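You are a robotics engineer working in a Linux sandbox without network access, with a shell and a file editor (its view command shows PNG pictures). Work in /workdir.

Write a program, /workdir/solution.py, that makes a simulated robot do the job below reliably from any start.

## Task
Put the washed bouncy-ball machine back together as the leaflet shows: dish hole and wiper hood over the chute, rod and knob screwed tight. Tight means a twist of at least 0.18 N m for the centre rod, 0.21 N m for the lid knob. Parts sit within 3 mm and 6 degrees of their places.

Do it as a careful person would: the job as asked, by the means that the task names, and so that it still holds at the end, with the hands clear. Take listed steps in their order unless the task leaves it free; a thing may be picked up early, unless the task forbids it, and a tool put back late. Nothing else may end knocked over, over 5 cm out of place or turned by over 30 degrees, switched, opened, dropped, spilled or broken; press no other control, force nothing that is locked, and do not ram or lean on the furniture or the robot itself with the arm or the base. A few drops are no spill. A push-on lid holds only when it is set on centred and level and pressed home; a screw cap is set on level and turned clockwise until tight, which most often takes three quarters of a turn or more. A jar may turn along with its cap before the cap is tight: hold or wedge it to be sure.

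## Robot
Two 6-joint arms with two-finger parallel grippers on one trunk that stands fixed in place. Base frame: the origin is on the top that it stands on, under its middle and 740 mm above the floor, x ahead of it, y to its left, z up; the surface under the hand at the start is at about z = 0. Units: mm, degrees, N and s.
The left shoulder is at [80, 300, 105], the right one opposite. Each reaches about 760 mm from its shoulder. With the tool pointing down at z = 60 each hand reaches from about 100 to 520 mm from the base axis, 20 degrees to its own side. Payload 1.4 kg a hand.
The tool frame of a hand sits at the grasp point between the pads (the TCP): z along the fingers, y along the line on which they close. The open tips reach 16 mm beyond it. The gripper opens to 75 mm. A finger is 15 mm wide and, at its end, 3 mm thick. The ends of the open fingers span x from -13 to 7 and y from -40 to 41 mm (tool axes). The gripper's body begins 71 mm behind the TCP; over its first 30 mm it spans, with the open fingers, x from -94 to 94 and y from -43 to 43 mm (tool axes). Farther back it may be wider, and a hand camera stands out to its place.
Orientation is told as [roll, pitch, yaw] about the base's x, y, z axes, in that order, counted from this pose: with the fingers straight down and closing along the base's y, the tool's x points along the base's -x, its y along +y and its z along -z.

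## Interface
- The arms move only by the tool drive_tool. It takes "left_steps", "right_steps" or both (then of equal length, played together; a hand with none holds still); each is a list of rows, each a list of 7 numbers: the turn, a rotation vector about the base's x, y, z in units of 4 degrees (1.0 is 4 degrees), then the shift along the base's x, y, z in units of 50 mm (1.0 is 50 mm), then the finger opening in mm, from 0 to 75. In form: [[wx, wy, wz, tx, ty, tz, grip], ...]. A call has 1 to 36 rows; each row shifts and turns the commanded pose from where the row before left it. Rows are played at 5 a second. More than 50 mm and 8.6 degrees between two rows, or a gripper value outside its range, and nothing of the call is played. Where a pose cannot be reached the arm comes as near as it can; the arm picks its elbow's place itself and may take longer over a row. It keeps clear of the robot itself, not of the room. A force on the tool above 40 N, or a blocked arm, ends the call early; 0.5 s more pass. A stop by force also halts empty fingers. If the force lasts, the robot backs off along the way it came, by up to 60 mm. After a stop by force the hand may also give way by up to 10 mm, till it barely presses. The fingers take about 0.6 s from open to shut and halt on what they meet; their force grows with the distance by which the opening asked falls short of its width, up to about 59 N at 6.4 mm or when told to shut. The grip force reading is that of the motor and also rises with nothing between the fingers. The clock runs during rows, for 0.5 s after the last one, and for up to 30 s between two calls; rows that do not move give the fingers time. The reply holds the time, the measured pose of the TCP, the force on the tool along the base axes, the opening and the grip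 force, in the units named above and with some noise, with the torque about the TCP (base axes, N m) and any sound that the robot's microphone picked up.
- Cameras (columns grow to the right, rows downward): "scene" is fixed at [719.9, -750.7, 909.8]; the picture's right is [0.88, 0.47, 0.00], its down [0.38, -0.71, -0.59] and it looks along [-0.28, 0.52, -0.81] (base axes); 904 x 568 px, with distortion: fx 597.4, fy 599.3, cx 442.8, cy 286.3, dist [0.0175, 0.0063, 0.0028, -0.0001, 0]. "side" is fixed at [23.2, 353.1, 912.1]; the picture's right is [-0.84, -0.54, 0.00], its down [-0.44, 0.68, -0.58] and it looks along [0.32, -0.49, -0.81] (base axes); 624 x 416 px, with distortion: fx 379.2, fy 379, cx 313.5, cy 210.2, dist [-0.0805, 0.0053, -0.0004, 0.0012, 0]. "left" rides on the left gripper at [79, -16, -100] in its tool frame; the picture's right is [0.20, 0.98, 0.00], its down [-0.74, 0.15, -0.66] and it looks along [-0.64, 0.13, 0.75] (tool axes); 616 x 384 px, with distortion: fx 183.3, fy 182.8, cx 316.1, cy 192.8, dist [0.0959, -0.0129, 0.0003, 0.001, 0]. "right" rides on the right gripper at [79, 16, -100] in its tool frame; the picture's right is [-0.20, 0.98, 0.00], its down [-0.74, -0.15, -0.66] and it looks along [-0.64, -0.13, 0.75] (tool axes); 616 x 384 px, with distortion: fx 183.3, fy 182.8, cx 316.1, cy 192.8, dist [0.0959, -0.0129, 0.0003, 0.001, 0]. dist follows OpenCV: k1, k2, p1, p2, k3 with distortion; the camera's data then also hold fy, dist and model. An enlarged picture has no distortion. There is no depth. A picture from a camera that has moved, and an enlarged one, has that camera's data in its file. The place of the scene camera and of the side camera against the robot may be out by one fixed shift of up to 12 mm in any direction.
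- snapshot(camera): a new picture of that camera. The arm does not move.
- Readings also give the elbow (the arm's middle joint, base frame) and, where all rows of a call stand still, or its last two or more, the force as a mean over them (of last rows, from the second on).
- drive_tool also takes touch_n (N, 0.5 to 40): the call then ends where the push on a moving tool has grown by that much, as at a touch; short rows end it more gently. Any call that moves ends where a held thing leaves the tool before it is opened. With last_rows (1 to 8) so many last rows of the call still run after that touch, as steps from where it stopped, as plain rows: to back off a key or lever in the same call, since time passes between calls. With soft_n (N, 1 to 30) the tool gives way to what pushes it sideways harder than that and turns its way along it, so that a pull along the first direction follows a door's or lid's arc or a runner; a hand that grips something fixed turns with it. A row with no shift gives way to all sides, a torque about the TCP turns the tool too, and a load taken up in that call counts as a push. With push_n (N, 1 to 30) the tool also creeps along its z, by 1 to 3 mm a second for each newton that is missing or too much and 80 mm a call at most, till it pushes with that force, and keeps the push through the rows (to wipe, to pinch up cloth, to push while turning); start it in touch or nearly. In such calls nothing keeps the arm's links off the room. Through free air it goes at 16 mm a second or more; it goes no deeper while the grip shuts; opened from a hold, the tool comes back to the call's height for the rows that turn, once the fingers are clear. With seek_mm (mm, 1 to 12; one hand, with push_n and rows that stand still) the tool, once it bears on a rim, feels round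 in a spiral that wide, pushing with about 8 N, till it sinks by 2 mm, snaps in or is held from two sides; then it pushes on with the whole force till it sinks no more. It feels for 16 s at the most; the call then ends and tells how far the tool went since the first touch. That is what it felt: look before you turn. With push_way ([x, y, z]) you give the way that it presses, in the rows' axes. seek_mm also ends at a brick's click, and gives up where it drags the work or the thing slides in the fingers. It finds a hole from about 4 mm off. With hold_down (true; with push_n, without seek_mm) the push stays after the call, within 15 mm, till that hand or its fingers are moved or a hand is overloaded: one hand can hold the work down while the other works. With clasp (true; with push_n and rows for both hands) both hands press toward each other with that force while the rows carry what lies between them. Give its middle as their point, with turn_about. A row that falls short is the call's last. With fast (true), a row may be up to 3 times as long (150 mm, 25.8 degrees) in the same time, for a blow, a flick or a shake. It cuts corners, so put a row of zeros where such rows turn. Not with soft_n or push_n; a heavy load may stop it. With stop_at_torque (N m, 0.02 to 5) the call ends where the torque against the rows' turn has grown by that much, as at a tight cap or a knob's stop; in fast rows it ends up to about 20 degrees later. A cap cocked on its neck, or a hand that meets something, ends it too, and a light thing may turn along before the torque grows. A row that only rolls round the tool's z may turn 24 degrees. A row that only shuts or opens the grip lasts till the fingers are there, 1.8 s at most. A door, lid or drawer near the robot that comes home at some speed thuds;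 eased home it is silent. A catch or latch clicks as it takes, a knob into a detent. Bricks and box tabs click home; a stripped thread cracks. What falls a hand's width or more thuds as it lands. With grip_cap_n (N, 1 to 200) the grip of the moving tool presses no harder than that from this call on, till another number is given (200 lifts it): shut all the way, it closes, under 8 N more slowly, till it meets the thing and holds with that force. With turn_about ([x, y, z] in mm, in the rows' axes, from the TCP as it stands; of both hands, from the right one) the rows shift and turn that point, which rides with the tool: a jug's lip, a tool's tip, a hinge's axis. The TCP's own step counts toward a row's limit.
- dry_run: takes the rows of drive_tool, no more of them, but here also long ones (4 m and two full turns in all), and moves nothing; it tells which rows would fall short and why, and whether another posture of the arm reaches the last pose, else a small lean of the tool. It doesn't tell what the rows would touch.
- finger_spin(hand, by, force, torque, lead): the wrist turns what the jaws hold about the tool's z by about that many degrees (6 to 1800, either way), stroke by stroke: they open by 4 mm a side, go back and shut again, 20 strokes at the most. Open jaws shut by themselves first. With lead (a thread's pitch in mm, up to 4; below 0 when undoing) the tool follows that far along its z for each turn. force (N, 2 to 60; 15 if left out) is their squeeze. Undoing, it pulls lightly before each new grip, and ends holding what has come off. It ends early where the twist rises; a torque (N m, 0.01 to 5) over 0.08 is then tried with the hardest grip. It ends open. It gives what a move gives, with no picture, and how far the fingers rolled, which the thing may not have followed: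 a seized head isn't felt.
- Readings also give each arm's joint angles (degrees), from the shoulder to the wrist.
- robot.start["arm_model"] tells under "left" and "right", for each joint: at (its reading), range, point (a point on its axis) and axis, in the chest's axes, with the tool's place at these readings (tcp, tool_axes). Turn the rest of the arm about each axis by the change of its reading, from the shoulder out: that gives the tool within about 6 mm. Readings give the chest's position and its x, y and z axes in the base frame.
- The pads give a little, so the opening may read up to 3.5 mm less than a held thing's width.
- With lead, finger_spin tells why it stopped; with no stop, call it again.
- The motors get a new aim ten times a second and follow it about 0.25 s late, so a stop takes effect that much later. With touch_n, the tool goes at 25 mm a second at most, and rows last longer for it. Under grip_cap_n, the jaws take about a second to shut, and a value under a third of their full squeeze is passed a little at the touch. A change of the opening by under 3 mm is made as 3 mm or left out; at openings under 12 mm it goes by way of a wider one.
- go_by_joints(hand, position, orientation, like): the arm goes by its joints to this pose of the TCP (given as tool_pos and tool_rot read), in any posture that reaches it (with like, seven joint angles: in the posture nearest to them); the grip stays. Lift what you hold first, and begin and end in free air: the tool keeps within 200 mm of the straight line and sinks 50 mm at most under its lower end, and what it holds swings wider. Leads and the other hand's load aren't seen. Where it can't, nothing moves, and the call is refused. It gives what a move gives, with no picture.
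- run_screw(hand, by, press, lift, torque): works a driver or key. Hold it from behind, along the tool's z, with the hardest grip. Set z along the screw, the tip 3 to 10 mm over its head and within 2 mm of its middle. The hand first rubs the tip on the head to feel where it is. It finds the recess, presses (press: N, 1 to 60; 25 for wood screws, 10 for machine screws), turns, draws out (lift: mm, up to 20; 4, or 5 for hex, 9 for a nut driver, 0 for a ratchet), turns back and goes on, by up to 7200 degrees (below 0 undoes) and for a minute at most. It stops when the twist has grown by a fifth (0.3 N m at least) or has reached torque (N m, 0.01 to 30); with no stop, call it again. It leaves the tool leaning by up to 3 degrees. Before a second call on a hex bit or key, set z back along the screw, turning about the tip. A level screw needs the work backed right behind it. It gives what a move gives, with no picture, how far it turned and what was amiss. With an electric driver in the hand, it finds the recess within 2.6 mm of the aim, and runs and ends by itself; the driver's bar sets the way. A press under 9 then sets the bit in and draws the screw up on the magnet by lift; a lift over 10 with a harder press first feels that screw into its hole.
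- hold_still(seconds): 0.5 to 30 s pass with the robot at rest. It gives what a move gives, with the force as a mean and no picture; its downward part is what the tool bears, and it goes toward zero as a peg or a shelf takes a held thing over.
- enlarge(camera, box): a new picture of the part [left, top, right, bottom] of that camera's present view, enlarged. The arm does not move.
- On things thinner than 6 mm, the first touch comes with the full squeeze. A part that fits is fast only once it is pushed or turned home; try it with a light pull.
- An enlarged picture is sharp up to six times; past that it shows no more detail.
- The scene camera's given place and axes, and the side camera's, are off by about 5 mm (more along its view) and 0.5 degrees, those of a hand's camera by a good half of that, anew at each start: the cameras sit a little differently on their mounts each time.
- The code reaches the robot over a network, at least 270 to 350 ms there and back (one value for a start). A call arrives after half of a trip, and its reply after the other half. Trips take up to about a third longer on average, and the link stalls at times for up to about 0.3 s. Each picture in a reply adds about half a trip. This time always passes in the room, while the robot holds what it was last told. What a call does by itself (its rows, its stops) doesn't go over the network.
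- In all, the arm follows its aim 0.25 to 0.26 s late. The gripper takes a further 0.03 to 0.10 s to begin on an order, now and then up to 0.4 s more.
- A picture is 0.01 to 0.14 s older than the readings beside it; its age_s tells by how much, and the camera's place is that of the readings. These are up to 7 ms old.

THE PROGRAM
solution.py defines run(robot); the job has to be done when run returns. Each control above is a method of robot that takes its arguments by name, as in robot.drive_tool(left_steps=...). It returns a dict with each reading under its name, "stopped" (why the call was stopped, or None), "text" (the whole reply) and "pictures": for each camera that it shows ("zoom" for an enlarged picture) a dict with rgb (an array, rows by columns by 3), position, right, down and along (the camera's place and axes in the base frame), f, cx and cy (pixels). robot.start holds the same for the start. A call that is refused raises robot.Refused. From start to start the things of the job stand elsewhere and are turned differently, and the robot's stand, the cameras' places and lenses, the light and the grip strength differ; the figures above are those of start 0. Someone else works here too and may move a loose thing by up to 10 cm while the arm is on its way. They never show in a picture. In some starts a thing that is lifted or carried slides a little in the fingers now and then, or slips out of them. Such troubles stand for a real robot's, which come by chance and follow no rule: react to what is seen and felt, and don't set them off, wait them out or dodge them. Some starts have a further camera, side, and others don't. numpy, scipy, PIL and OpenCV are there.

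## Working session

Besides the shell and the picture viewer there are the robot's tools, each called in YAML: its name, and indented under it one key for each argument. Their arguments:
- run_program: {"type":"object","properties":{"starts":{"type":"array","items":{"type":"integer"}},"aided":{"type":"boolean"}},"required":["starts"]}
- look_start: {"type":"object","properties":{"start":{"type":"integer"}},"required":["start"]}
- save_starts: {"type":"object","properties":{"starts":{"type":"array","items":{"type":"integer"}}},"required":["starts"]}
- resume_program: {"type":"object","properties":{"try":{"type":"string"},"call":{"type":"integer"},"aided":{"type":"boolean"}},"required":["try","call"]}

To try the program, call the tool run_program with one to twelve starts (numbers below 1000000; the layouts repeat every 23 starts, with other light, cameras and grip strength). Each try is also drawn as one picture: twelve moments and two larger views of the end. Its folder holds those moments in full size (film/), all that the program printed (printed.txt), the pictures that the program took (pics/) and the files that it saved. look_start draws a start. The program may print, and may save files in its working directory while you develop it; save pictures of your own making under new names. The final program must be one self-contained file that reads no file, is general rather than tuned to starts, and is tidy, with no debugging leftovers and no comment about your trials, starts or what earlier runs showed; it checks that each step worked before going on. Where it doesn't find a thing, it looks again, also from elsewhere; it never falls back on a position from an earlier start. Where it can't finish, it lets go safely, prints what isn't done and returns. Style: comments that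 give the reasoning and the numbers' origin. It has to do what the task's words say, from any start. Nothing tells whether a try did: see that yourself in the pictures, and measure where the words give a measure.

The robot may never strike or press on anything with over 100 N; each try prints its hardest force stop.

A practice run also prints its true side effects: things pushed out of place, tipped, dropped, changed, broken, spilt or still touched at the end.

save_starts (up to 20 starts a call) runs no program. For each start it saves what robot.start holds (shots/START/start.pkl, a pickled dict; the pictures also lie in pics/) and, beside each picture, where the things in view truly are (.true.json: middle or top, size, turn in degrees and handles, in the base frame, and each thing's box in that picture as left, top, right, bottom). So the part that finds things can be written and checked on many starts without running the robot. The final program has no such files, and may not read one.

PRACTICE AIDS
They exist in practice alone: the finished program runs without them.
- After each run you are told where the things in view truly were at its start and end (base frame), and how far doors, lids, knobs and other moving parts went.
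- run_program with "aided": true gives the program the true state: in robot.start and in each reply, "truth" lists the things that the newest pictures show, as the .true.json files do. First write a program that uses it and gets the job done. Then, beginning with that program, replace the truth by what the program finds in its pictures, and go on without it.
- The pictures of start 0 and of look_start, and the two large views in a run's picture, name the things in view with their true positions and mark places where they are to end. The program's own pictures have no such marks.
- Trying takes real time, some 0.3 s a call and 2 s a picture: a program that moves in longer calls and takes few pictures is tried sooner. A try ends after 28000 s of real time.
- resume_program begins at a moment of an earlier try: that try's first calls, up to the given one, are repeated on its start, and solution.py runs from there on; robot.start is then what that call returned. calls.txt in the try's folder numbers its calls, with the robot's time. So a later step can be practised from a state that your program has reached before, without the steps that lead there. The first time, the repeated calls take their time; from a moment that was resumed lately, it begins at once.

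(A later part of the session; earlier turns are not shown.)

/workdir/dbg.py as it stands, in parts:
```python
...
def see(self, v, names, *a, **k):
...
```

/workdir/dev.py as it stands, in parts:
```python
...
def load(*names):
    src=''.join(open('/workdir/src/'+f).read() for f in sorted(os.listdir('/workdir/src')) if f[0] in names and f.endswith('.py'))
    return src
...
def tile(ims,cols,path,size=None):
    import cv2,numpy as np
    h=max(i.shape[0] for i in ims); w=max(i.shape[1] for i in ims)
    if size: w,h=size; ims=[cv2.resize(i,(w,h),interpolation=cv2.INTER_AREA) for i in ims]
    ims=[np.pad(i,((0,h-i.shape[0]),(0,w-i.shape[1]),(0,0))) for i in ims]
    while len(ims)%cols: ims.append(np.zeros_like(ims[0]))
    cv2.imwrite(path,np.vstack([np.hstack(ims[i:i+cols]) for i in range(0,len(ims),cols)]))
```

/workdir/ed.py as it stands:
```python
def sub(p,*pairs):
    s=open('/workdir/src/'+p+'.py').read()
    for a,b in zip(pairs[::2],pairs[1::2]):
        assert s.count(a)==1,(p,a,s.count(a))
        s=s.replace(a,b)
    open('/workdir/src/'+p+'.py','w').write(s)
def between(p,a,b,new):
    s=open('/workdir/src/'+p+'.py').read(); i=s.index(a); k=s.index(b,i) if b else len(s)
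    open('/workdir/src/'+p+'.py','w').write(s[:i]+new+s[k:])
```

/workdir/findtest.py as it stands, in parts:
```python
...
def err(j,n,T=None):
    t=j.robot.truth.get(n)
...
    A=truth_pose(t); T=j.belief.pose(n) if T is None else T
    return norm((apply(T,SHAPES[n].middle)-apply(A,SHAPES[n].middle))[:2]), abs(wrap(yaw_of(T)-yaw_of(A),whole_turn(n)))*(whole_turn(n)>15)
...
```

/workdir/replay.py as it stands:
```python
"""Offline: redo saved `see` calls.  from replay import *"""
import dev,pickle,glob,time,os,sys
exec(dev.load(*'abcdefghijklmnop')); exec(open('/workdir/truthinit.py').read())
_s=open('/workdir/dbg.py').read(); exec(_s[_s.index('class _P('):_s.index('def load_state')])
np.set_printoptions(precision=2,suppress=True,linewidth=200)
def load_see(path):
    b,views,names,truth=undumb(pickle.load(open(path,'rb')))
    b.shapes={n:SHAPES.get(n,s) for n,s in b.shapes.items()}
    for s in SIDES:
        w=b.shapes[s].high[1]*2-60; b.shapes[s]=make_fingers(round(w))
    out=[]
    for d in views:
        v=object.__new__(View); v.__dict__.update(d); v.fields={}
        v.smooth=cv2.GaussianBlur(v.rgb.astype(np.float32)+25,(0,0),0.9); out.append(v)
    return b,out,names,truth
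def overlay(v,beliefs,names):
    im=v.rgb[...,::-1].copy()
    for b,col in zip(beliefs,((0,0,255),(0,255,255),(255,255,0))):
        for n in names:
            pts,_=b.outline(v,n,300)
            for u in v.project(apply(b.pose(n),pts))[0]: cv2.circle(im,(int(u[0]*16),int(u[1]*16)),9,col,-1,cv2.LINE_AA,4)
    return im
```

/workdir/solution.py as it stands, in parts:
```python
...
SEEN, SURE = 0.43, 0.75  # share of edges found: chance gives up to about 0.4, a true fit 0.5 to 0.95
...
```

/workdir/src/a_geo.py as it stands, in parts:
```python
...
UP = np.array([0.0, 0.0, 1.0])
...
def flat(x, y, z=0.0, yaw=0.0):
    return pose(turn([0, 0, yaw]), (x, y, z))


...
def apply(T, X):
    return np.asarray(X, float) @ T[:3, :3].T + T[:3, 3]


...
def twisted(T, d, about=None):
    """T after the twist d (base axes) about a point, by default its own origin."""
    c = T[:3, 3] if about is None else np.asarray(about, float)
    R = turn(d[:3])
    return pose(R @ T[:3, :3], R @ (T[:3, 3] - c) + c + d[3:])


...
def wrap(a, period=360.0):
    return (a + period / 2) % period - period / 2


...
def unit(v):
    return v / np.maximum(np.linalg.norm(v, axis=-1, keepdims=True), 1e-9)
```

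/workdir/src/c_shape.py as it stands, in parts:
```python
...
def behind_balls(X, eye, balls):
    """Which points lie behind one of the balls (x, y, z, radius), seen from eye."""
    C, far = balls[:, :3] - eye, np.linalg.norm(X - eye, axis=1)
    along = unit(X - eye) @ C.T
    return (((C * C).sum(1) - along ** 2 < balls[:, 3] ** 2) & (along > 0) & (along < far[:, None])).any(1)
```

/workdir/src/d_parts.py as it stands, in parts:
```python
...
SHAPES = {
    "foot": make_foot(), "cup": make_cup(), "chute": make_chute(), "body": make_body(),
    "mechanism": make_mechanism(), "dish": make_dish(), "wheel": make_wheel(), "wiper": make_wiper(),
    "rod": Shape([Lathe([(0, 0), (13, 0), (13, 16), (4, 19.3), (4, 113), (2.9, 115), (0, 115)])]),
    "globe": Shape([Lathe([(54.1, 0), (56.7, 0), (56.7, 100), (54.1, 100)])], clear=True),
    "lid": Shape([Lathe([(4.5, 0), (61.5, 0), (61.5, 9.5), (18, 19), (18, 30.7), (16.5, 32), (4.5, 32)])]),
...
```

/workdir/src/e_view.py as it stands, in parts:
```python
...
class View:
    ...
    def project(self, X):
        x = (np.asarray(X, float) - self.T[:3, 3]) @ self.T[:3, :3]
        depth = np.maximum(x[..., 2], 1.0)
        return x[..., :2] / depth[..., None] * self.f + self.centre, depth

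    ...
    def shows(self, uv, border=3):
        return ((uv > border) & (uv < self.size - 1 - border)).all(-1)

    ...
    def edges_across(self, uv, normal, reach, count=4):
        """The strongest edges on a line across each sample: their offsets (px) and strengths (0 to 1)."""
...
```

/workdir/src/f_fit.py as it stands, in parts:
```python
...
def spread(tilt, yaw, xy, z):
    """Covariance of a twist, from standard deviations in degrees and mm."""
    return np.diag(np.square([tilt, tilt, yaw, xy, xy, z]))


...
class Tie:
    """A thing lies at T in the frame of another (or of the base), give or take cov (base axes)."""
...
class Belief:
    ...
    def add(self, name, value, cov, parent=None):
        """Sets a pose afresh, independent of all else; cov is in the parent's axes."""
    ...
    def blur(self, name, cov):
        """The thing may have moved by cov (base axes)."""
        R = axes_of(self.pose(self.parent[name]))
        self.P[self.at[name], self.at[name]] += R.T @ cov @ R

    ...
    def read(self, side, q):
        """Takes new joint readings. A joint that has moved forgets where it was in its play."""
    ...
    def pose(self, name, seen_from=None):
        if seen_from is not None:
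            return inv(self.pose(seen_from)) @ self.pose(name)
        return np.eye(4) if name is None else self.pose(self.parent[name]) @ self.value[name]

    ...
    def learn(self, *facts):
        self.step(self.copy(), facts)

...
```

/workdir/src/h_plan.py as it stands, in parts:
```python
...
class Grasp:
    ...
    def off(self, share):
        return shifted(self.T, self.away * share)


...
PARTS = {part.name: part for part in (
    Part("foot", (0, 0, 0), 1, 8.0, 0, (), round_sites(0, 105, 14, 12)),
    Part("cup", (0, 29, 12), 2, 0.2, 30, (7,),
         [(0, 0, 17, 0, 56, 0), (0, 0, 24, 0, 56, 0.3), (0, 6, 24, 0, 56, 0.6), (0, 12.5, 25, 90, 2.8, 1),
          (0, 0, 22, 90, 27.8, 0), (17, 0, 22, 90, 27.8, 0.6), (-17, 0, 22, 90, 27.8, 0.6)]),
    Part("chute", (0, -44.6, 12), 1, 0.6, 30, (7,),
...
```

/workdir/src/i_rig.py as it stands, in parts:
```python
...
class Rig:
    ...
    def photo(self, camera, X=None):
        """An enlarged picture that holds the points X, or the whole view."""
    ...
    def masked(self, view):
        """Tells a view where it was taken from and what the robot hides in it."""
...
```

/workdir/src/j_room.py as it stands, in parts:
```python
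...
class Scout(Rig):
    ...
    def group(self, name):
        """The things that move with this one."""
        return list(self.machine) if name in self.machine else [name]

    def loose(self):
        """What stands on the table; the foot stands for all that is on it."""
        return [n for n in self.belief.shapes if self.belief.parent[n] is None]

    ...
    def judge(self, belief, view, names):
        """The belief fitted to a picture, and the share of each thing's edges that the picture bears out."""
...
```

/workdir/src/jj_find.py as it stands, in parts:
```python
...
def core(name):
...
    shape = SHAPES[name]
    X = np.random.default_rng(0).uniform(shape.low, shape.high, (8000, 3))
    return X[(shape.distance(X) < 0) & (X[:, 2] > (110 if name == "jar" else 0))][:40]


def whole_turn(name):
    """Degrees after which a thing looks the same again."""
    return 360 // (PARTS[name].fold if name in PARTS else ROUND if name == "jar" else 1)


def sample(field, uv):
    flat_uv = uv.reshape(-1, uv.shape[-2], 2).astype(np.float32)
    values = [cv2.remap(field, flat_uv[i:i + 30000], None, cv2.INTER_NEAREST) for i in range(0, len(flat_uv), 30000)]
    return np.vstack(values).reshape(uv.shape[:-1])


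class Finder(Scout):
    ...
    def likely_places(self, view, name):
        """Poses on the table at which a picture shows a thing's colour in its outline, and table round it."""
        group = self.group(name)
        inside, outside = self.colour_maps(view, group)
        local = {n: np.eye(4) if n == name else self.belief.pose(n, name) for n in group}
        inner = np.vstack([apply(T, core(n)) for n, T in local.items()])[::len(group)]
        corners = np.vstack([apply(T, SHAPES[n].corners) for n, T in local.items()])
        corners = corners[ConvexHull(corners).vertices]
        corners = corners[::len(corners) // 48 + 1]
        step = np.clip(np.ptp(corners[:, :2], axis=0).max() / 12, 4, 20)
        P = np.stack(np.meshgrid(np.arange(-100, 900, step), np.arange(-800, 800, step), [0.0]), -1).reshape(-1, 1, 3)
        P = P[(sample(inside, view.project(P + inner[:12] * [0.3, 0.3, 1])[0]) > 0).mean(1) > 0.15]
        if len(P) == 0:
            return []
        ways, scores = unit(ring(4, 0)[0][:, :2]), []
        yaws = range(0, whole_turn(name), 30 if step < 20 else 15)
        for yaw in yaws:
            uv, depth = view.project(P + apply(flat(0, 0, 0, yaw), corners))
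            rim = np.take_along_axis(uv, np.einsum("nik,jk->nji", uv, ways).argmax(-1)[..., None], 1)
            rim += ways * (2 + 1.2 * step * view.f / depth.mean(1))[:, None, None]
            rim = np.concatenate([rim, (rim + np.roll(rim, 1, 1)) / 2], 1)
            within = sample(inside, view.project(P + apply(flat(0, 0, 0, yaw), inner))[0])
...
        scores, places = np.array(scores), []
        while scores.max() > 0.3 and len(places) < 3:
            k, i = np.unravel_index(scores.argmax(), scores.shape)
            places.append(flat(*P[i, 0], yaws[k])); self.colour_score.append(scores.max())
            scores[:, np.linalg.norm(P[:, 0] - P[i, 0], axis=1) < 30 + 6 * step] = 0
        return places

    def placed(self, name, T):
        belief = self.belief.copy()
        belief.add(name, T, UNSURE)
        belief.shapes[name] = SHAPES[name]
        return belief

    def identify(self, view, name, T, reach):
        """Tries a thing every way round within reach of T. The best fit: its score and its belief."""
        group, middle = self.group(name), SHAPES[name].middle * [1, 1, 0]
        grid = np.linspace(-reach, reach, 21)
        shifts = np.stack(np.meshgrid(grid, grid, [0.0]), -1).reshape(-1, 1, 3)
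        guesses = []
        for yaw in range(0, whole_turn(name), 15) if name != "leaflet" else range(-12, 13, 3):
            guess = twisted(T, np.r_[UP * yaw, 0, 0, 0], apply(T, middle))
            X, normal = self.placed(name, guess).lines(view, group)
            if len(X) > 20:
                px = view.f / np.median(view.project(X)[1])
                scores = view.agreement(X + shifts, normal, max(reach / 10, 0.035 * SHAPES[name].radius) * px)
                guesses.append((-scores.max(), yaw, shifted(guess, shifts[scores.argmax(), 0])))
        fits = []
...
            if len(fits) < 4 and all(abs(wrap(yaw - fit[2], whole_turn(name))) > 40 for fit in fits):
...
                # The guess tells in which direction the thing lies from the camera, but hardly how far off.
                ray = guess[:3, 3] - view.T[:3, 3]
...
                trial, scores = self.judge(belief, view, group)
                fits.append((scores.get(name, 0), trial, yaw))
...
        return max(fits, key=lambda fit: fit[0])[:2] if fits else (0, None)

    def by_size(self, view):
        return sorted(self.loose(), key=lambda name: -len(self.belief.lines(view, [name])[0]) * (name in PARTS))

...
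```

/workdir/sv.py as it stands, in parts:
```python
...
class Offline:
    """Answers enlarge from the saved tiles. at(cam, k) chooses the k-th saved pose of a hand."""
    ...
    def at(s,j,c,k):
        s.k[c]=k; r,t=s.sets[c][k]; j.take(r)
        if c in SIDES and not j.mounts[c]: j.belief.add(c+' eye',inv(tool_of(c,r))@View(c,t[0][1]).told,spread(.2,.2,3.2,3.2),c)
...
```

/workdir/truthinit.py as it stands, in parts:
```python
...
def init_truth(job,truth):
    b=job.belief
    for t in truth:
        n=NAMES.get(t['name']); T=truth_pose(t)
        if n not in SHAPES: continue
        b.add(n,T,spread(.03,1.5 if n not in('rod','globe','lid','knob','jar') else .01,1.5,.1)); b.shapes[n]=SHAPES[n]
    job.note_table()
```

View /workdir/view/a.png

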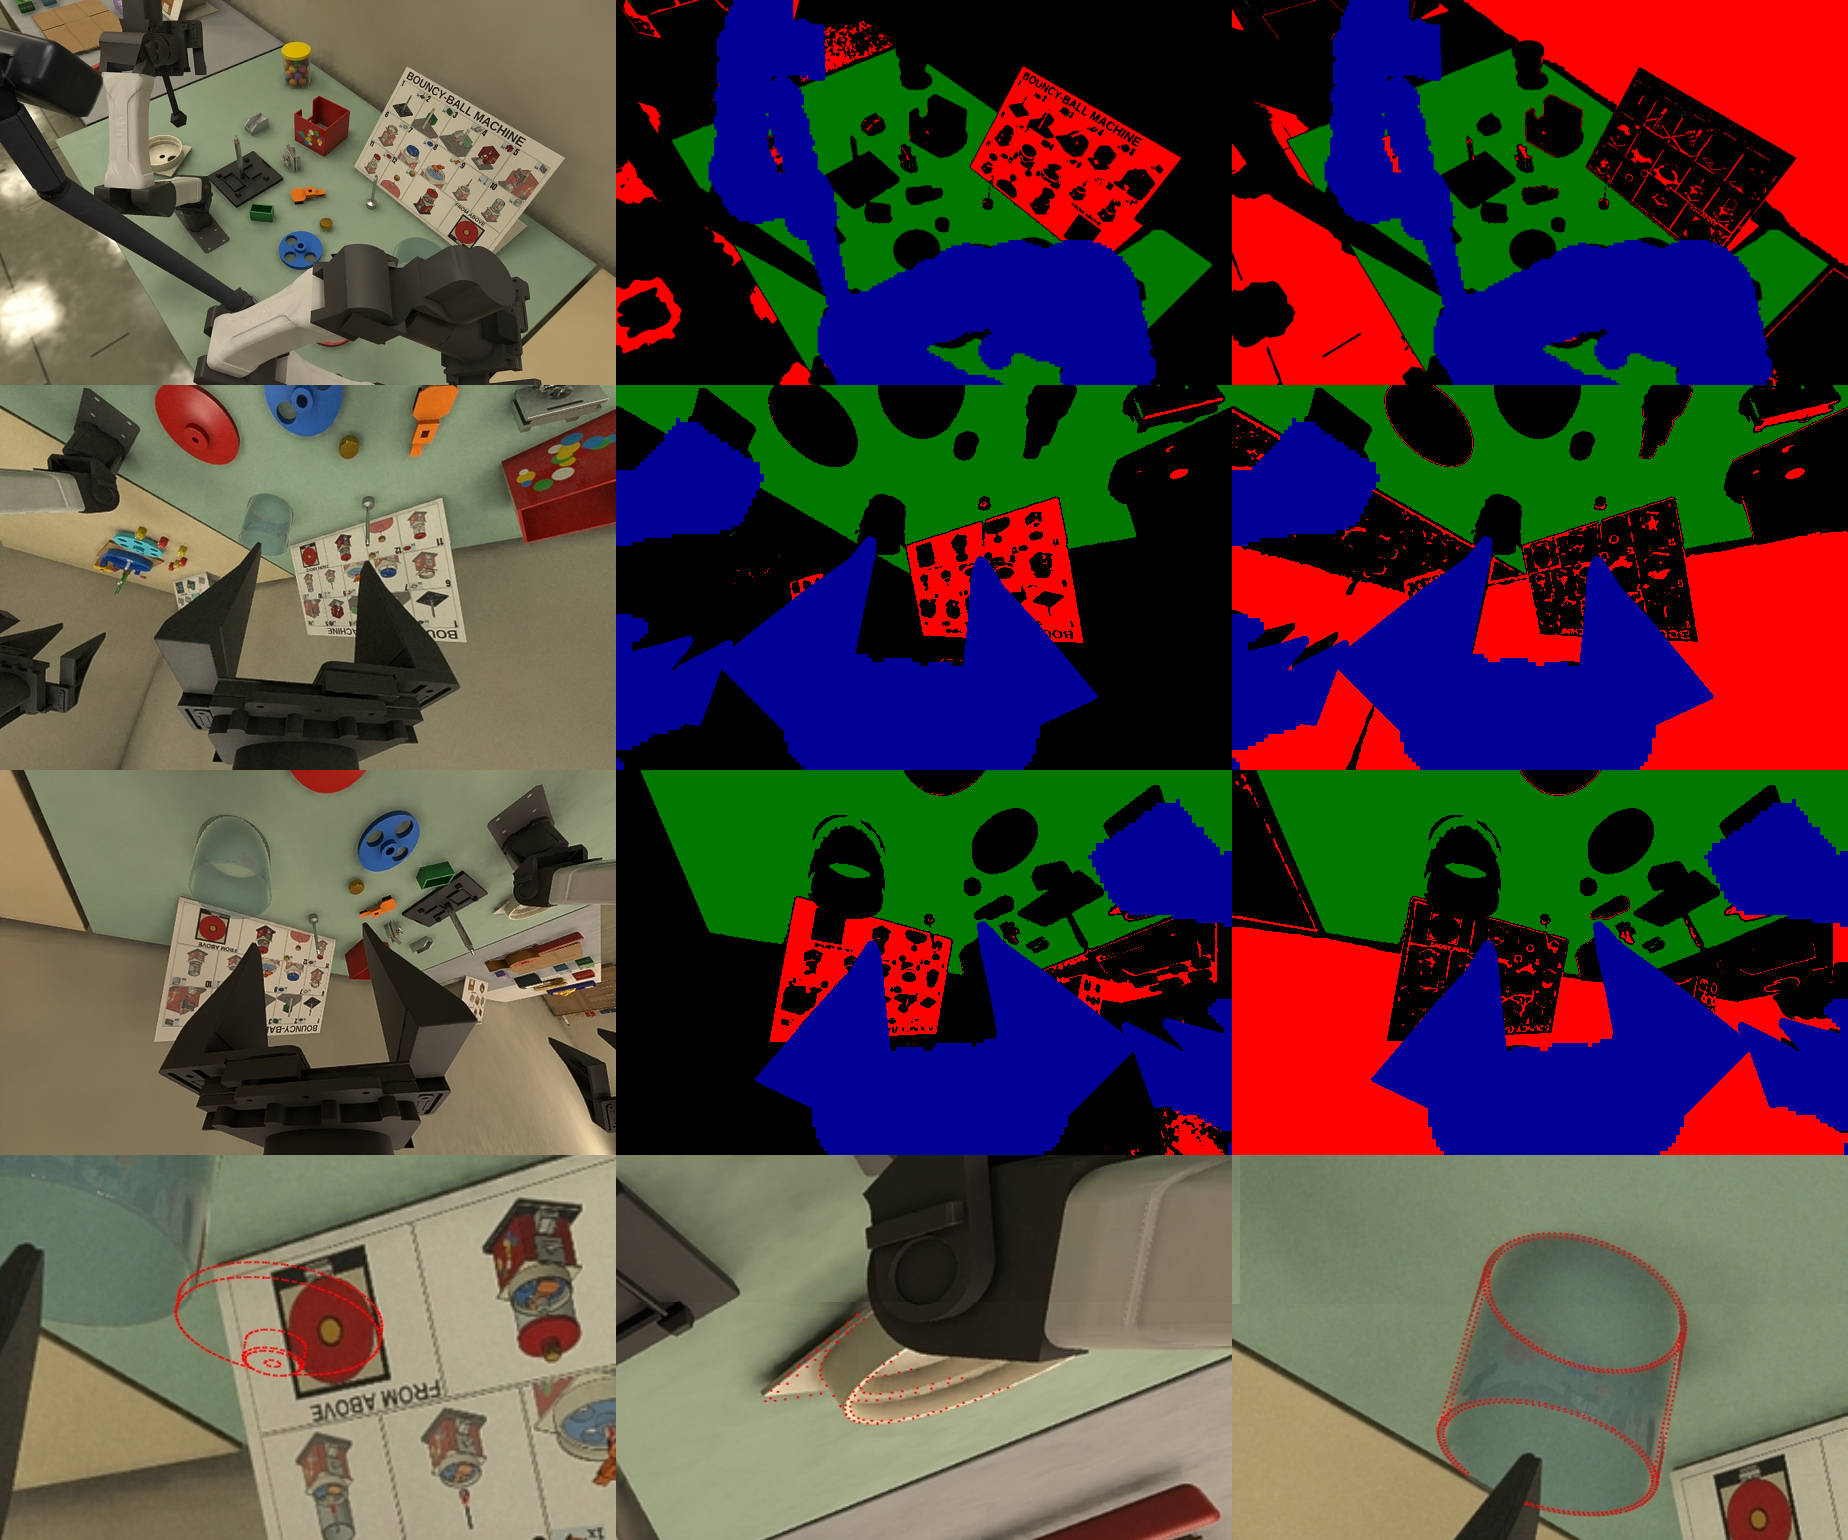

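```bash
cd /workdir; python3 - <<'E'
exec(open('/workdir/ed.py').read())
sub('jj_find','''    """Points inside the coloured part of a thing; of the jar that is the lid alone."""''','''    """Points inside the coloured part of a thing: the jar's lid, the leaflet's face, all of a part."""''',
'''(X[:, 2] > (110 if name == "jar" else 0))][:40]''','''(X[:, 2] > {"jar": 110, "leaflet": 5}.get(name, 0))][:50]''','(8000, 3)','(12000, 3)',
'''            scores.append(within.mean(1) + sample(outside, rim).mean(1))
''','''            beside = sample(outside, rim).mean(1)
            # The leaflet faces the robot; other tables have leaflets too, but they are not green.
            facing = unit(P[:, 0]) @ flat(0, 0, 0, yaw)[:3, 1] > 0.3 if name == "leaflet" else True
            scores.append((within.mean(1) + beside) * (beside > 0.05) * facing)
''')
between('jj_find','        fits = []\n','    def by_size','''        fits, yaws = [], []
        for _, yaw, guess in sorted(guesses, key=lambda guess: guess[:2]):
            if len(fits) < 3 and all(abs(wrap(yaw - other, whole_turn(name))) > 25 for other in yaws):
                fits.append(self.try_out(view, name, guess))
                yaws.append(yaw)
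        score, belief = max(fits, key=lambda fit: fit[0], default=(0, None))
        if score > SEEN:
            fits = sorted([(score, belief)] + self.rivals(view, name, belief.pose(name)), key=lambda fit: -fit[0])
            self.fits = fits
            return fits[0]
        self.fits = fits
        return score, belief

    def try_out(self, view, name, guess):
        belief = self.placed(name, guess)
        # A guess tells in which direction the thing lies from the camera, but hardly how far off.
        ray = guess[:3, 3] - belief.pose(view.camera)[:3, 3]
        cov = spread(5, 5, 2, 2) + block_diag(np.zeros((3, 3)), 0.01 * np.outer(ray, ray))
        belief.learn(Tie(name, view.camera, belief.pose(name, view.camera), cov))
        trial, scores = self.judge(belief, view, self.group(name))
        return scores.get(name, 0), trial

    def rivals(self, view, name, T):
        """Fits of a part turned by quarters; some show their way round only by a hole or a slot."""
        yaws = range(90, whole_turn(name) * (name in PARTS), 90)
        return [self.try_out(view, name, twisted(T, np.r_[UP * yaw, 0, 0, 0], apply(T, SHAPES[name].middle))) for yaw in yaws]

''')
E
sed -i 's/    if t is None: return 999,0/    if t is None: return 0,0/' findtest.py
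(S='range(23,35)' python3 - < findtest.py > /tmp/a.txt 2>&1 &  S='range(35,46)' python3 - < findtest.py > /tmp/b.txt 2>&1; wait); cat /tmp/a.txt /tmp/b.txt | cut -c1-220
```

```text
   23 scene leaflet seed err 0 [0.99 0.88 0.78] {'leaflet': 0.17} err 0/0 low [0.17]
   23 scene leaflet seed err 0 [0.99 0.88 0.78] {'leaflet': 0.27} err 0/0 low [0.27]
   23 scene leaflet seed err 0 [0.99 0.88 0.78] {'leaflet': 0.22} err 0/0 low [0.22]
   23 scene dish seed err 14 [1.96 1.15 0.95] {'dish': 0.86} err 10/90 BAD [0.86 0.85 0.83 0.82]
23  s0:2 l2:1 r2:0 [] pics 26 cpu 29 {'dish': '11/90'}
   24 scene knob seed err 2 [1.88] {'knob': 0.54} err 2/0 low [0.54]
   24 left leaflet seed err 69 [1.23 0.92 0.57] {'leaflet': 0.52} err 53/56 BAD [0.52]
24  s0:6 l2:1 r2:1 l1:1 r1:0 [] pics 49 cpu 50 {'leaflet': '19/0'}
   25 left leaflet seed err 106 [0.97 0.9  0.69] {'leaflet': 0.53} err 124/62 BAD [0.53]
25  s0:6 l2:3 r2:2 l1:2 r1:2 r0:2 l0:2 ['leaflet', 'chute'] pics 68 cpu 59 {}
   26 scene leaflet seed err 978 [0.69 0.6  0.53] {'leaflet': 0.84} err 996/88 BAD [0.84]
   26 left globe seed err 14 [0.49] {'globe': 0.52} err 8/0 low [0.52]
   26 right globe seed err 16 [0.87] {'globe': 0.51} err 2/0 low [0.51]
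26  s0:6 l2:2 r2:2 l1:2 r1:2 r0:1 l0:1 ['rod'] pics 48 cpu 32 {'leaflet': '1000/88'}
   27 scene globe seed err 14 [0.96 0.38] {'globe': 0.54} err 7/0 low [0.54]
   27 right globe seed err 28 [0.92 0.49] {'globe': 0.53} err 8/0 low [0.53]
   27 right globe seed err 9 [1.02 0.6 ] {'globe': 0.45} err 6/0 low [0.45]
27  s0:1 l2:1 r2:1 l1:1 r1:1 r0:1 l0:1 ['globe'] pics 27 cpu 28 {}
28  s0:1 l2:0 [] pics 18 cpu 20 {'leaflet': '18/1'}
   29 scene cup seed err 7 [1.72] {'cup': 0.53} err 11/1 low [0.53 0.15]
29  s0:2 l2:1 r2:0 [] pics 20 cpu 26 {'jar': '20/0', 'leaflet': '20/1', 'body': '17/1', 'knob': '16/0', 'chute': '18/1'}
30  s0:2 l2:0 [] pics 16 cpu 19 {}
31  s0:1 l2:1 r2:1 l1:1 r1:1 r0:1 l0:1 ['leaflet'] pics 38 cpu 36 {'mechanism': '9/7'}
   32 scene leaflet seed err 28 [0.86 0.7  0.67] {'leaflet': 0.72} err 25/1 BAD [0.72]
32  s0:4 l2:0 [] pics 21 cpu 22 {'leaflet': '25/1', 'lid': '19/0', 'knob': '15/0', 'globe': '18/0', 'wheel': '18/0', 'wiper': '18/0', 'rod': '19/0'}
   33 right leaflet seed err 159 [0.79 0.64 0.52] {'leaflet': 0.79} err 79/1 BAD [0.79]
33  s0:6 l2:2 r2:0 [] pics 37 cpu 37 {'jar': '16/0', 'body': '15/1', 'leaflet': '78/1'}
   34 scene chute seed err 201 [1.61 1.13 1.11] {'chute': 0.68, 'rod': 0.28} err 184/126 BAD [0.28]
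34  s0:0 [] pics 18 cpu 19 {'leaflet': '19/0', 'chute': '184/126'}
35  s0:2 l2:2 r2:2 l1:2 r1:2 r0:2 l0:2 ['leaflet', 'mechanism'] pics 57 cpu 50 {}
   36 scene dish seed err 28 [0.73 0.62 0.44] {'dish': 0.85} err 11/90 BAD [0.85 0.84 0.8  0.76]
36  s0:3 l2:1 r2:1 l1:1 r1:0 [] pics 35 cpu 31 {'dish': '9/82'}
   37 scene leaflet seed err 48 [0.99 0.5  0.47] {'leaflet': 0.45} err 13/1 low [0.45]
   37 left jar seed err 16 [1.08] {'jar': 0.38} err 9/0 low [0.38]
   37 left body seed err 12 [1.42 0.88] {'body': 0.78} err 15/90 BAD [0.78 0.48 0.39 0.38]
   37 right jar seed err 14 [0.83] {'jar': 0.49} err 8/0 low [0.49]
   37 left leaflet seed err 104 [1.21 1.02 0.7 ] {'leaflet': 0.58} err 48/54 BAD [0.58]
37  s0:3 l2:2 r2:2 l1:0 [] pics 32 cpu 30 {'body': '4/90', 'leaflet': '48/54'}
   38 left leaflet seed err 26 [0.79 0.69] {'leaflet': 0.37} err 41/9 low [0.37]
38  s0:3 l2:2 r2:1 l1:1 r1:1 r0:1 l0:1 ['leaflet'] pics 41 cpu 36 {'jar': '23/0', 'body': '18/1', 'dish': '16/2', 'wiper': '11/5', 'knob': '16/0'}
   39 scene knob seed err 9 [1.8] {'knob': 0.49} err 9/0 low [0.49]
   39 left leaflet seed err 77 [1.13 1.04 0.94] {'leaflet': 0.51} err 75/63 BAD [0.51]
   39 left leaflet seed err 125 [1.14 0.83 0.45] {'leaflet': 0.68} err 67/56 BAD [0.68]
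39  s0:7 l2:3 r2:1 l1:0 [] pics 46 cpu 38 {'leaflet': '67/56'}
   40 scene globe seed err 33 [0.58 0.32] {'globe': 0.09} err 7/0 low [0.09]
   40 left globe seed err 36 [0.58 0.44 0.41] {'globe': 0.53} err 12/0 low [0.53]
   40 right globe seed err 23 [1.22] {'globe': 0.41} err 10/0 low [0.41]
   40 right leaflet seed err 161 [0.89 0.67 0.57] {'leaflet': 0.71} err 277/3 BAD [0.71]
   40 right globe seed err 54 [1.15 0.32] {'globe': 0.39} err 25/0 low [0.39]
   40 right globe seed err 44 [1.15 0.32] {'globe': 0.23} err 15/0 low [0.23]
40  s0:4 l2:2 r2:2 l1:2 r1:2 r0:1 l0:1 ['globe'] pics 49 cpu 37 {'leaflet': '277/3'}
   41 scene body seed err 528 [1.47 1.15 1.08] {'body': 0.09, 'lid': 0.29} err 6/0 low [0.29]
   41 right leaflet seed err 157 [0.39 0.35] {'leaflet': 0.61} err 113/108 BAD [0.61]
41  s0:1 l2:1 r2:0 [] pics 25 cpu 32 {'leaflet': '113/108'}
   42 scene wheel seed err 16 [1.04] {'wheel': 0.92} err 19/89 BAD [0.92 0.92 0.91 0.91]
   42 scene chute seed err 33 [1.41 1.37 1.34] {'mechanism': 0.14, 'chute': 0.42, 'rod': 0.11} err 19/1 low [0.11]
   42 right leaflet seed err 251 [0.84 0.52 0.49] {'leaflet': 0.59} err 200/1 BAD [0.59]
42  s0:5 l2:1 r2:0 [] pics 34 cpu 36 {'wheel': '20/89', 'body': '22/0', 'lid': '21/0', 'foot': '20/1', 'wiper': '21/1', 'cup': '24/1', 'knob': '22/0', 'globe': '23/0', 'rod': '23/0', 'jar': '23/0', 'dish': '19/1', 'chute
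43  s0:1 l2:0 [] pics 18 cpu 22 {}
   44 scene leaflet seed err 41 [0.9  0.69 0.52] {'leaflet': 0.5} err 18/0 low [0.5]
   44 left leaflet seed err 138 [0.94 0.73 0.63] {'leaflet': 0.67} err 95/52 BAD [0.67]
44  s0:1 l2:1 r2:1 l1:0 [] pics 32 cpu 29 {'leaflet': '95/52'}
   45 scene leaflet seed err 5 [1.1  1.01 0.7 ] {'leaflet': 0.54} err 6/0 low [0.54]
   45 left leaflet seed err 104 [0.97 0.83 0.78] {'leaflet': 0.43} err 20/1 low [0.43]
45  s0:1 l2:1 r2:0 [] pics 23 cpu 27 {}
```

```bash
cd /workdir; cat > /tmp/t.py <<'E'
exec(open('sv.py').read())
L={**pickle.load(open('/tmp/lab_a.pkl','rb')),**pickle.load(open('/tmp/lab_b.pkl','rb'))}
ims=[]
for S in (24,30,33,28):
    r=Offline(S); j=Finder(r); init_truth(j,r.truth.values()); r.at(j,'scene',0)
    j.see(j.photo('scene'),j.loose()); v=j.photo('scene',apply(j.belief.pose('leaflet'),SHAPES['leaflet'].corners))
    j.belief.blur('leaflet',spread(.01,1,4,.1)); b,sc=j.judge(j.belief,v,['leaflet']); v.T=b.pose('scene eye'); print(sc)
    u,s=np.meshgrid(np.arange(-220,220,.5),np.arange(307,-10,-.5)); d=unit(np.array([0,139.5,263]))
    X=np.stack([u,-96.5+s*d[1],2+s*d[2]],-1); ims.append(cv2.remap(v.rgb[...,::-1],v.project(apply(b.pose('leaflet'),X))[0].astype(np.float32),None,cv2.INTER_CUBIC))
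dev.tile(ims,2,'view/a.png')
E
python3 - < /tmp/t.py
```

```text
{'leaflet': 0.7043308821861227}
{'leaflet': 0.6766273436811028}
{'leaflet': 0.7851071149705754}
{'leaflet': 0.7176495568411845}
```

View /workdir/view/a.png

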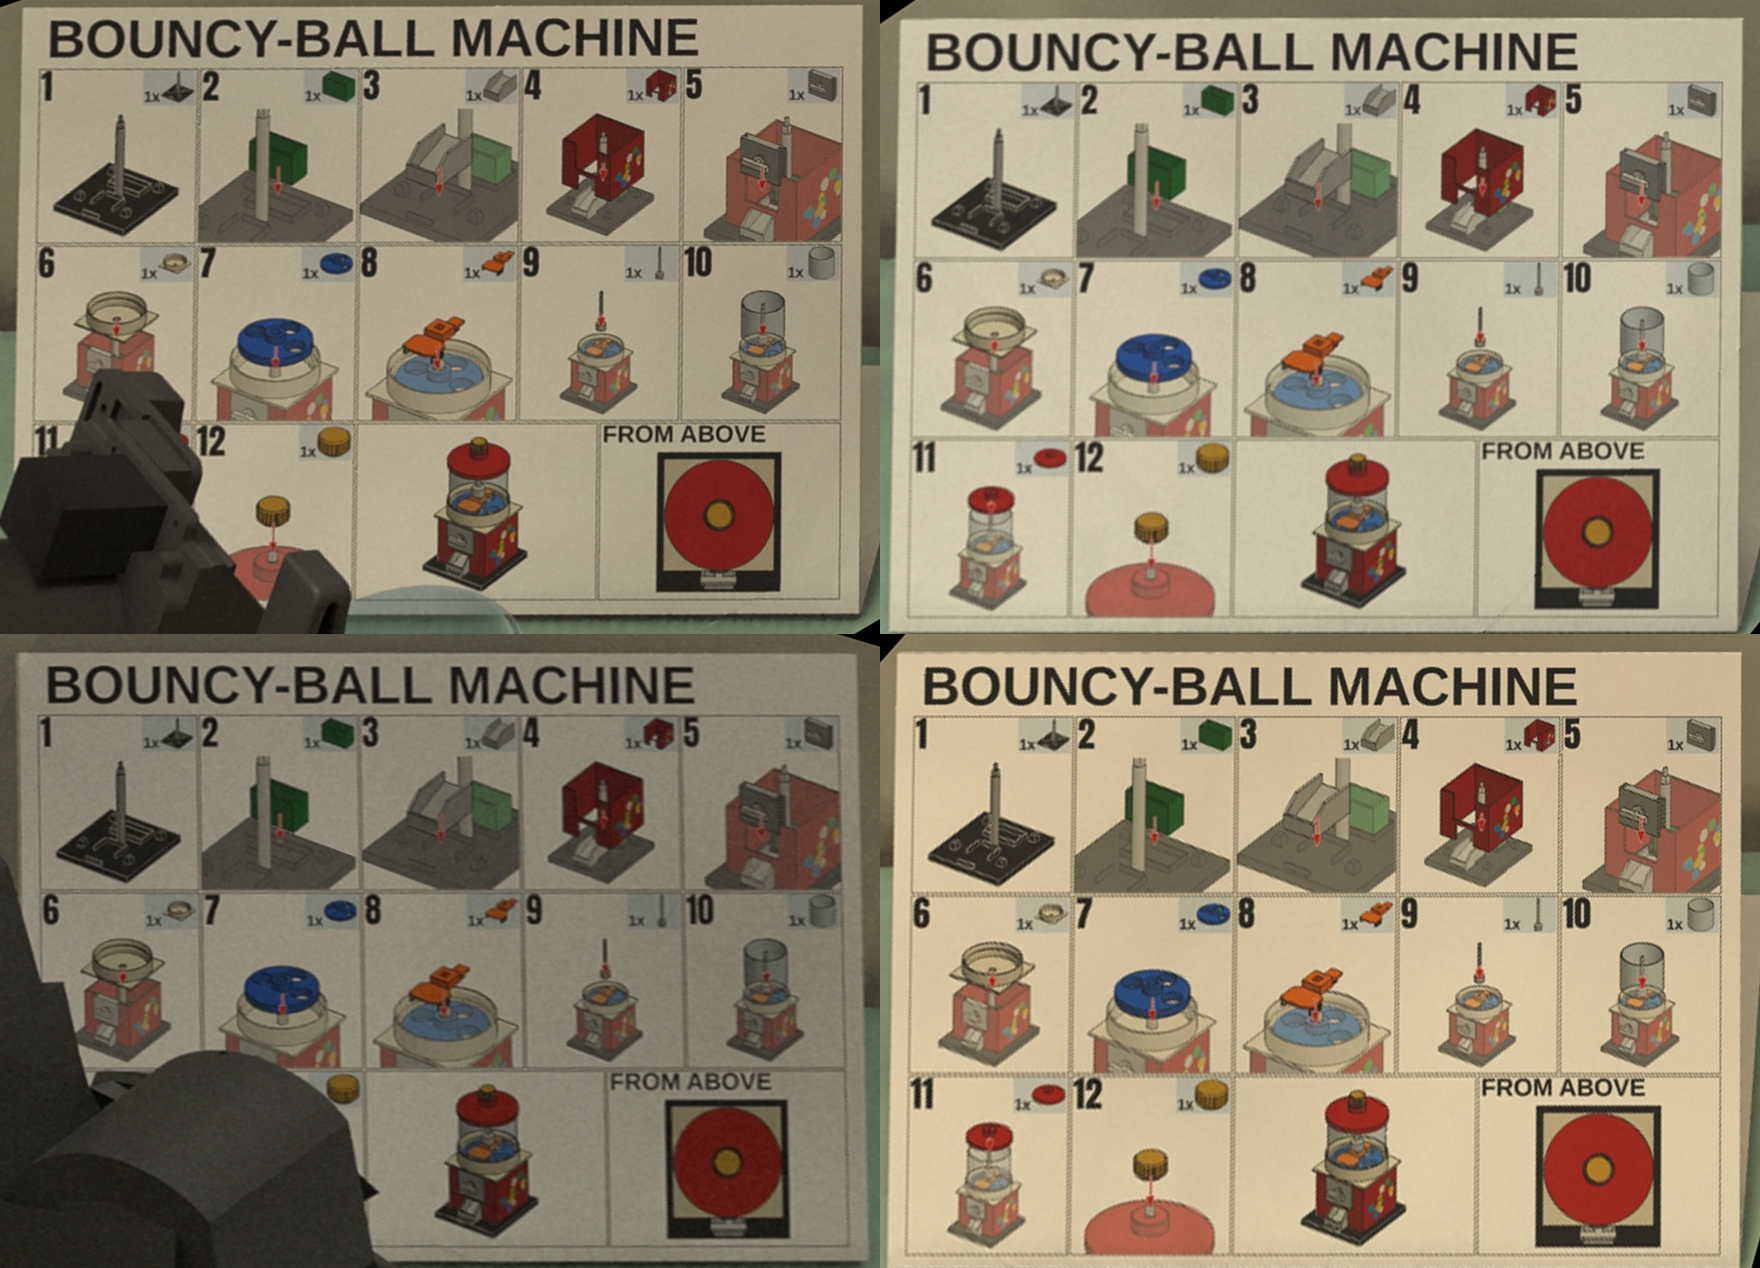

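```bash
cd /workdir; cat > /tmp/t.py <<'E'
exec(open('sv.py').read())
from scipy.optimize import minimize
obs=[]
for S in range(23,46):
    r=Offline(S); j=Finder(r); 
    if 'leaflet' not in r.truth: continue
    if S==24: print(r.truth['leaflet'])
    init_truth(j,r.truth.values()); T=j.belief.pose('leaflet')
    for n in j.loose(): j.belief.add(n,j.belief.pose(n),spread(.02,.4,.4,.1))
    for c in ('scene','side'):
        r.at(j,c,0); v=j.photo(c); names=[n for n in j.by_size(v) if n in PARTS]; j.see(v,names)
        v=j.photo(c,apply(T,SHAPES['leaflet'].corners)); j.see(v,names); v=j.masked(v); obs.append((v,T))
def edges(p):
    w,y0,z0,y1,z1=p; t=np.linspace(.03,.97,40)[:,None]
    C=np.array([[-w,y0,z0],[w,y0,z0],[w,y1,z1],[-w,y1,z1]])
    return np.vstack([a+t*(b-a) for a,b in zip(C,np.roll(C,-1,0))]),np.repeat(unit(np.roll(C,-1,0)-C),40,0)
p=np.array([210,-96.5,2,43,265.])
for it,width in enumerate((5,4,3,2,2,1.5,1.5)):
    A=[];B=[]
    for v,T in obs:
        X,t=edges(p); X=apply(T,X); uv,d=v.project(X); al=v.project(X+t@T[:3,:3].T)[0]-uv; n=unit(al)[:,::-1]*[1,-1]
        ok=v.shows(uv)&~behind_balls(X,v.T[:3,3],v.arms); px=v.f/np.median(d)
        off,st=v.edges_across(uv,n,int(2.5*width*px)+2); w=st**6*np.exp(-.5*(off/px/width)**2); k=w.argmax(1); o=off[np.arange(len(k)),k]/px; w=w.max(1)*ok
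        J=np.array([((v.project(apply(T,edges(p+e)[0]))[0]-uv)*n).sum(1)/px for e in np.eye(5)]).T
        A.append(J*np.sqrt(w)[:,None]); B.append(o*np.sqrt(w))
    A=np.vstack(A); B=np.concatenate(B); p=p+np.linalg.lstsq(A,B,rcond=None)[0]; print(p,B.std())
E
python3 - < /tmp/t.py
```

```text
{'name': 'ball machine leaflet', 'centre': [656.0, -199.0, 133.0], 'size': [420.0, 193.0, 265.0], 'yaw': -88.0, 'tilt': 0, 'foot_top_z': [0.0, 265.0], 'n': 65}
[210.07 -95.71   1.09  45.52 263.59] 2.0608308346367386
[210.34 -95.95   1.55  47.88 261.95] 1.5677348801194384
[210.5  -96.33   2.06  49.54 260.63] 1.1306024451060375
[210.52 -96.57   2.16  50.18 260.16] 0.839719228628152
[210.52 -96.71   2.13  50.48 259.97] 0.8108845603210351
[210.5  -96.8    1.96  50.58 259.94] 0.7000083073694993
[210.5  -96.87   1.82  50.62 259.93] 0.691738406609144
```

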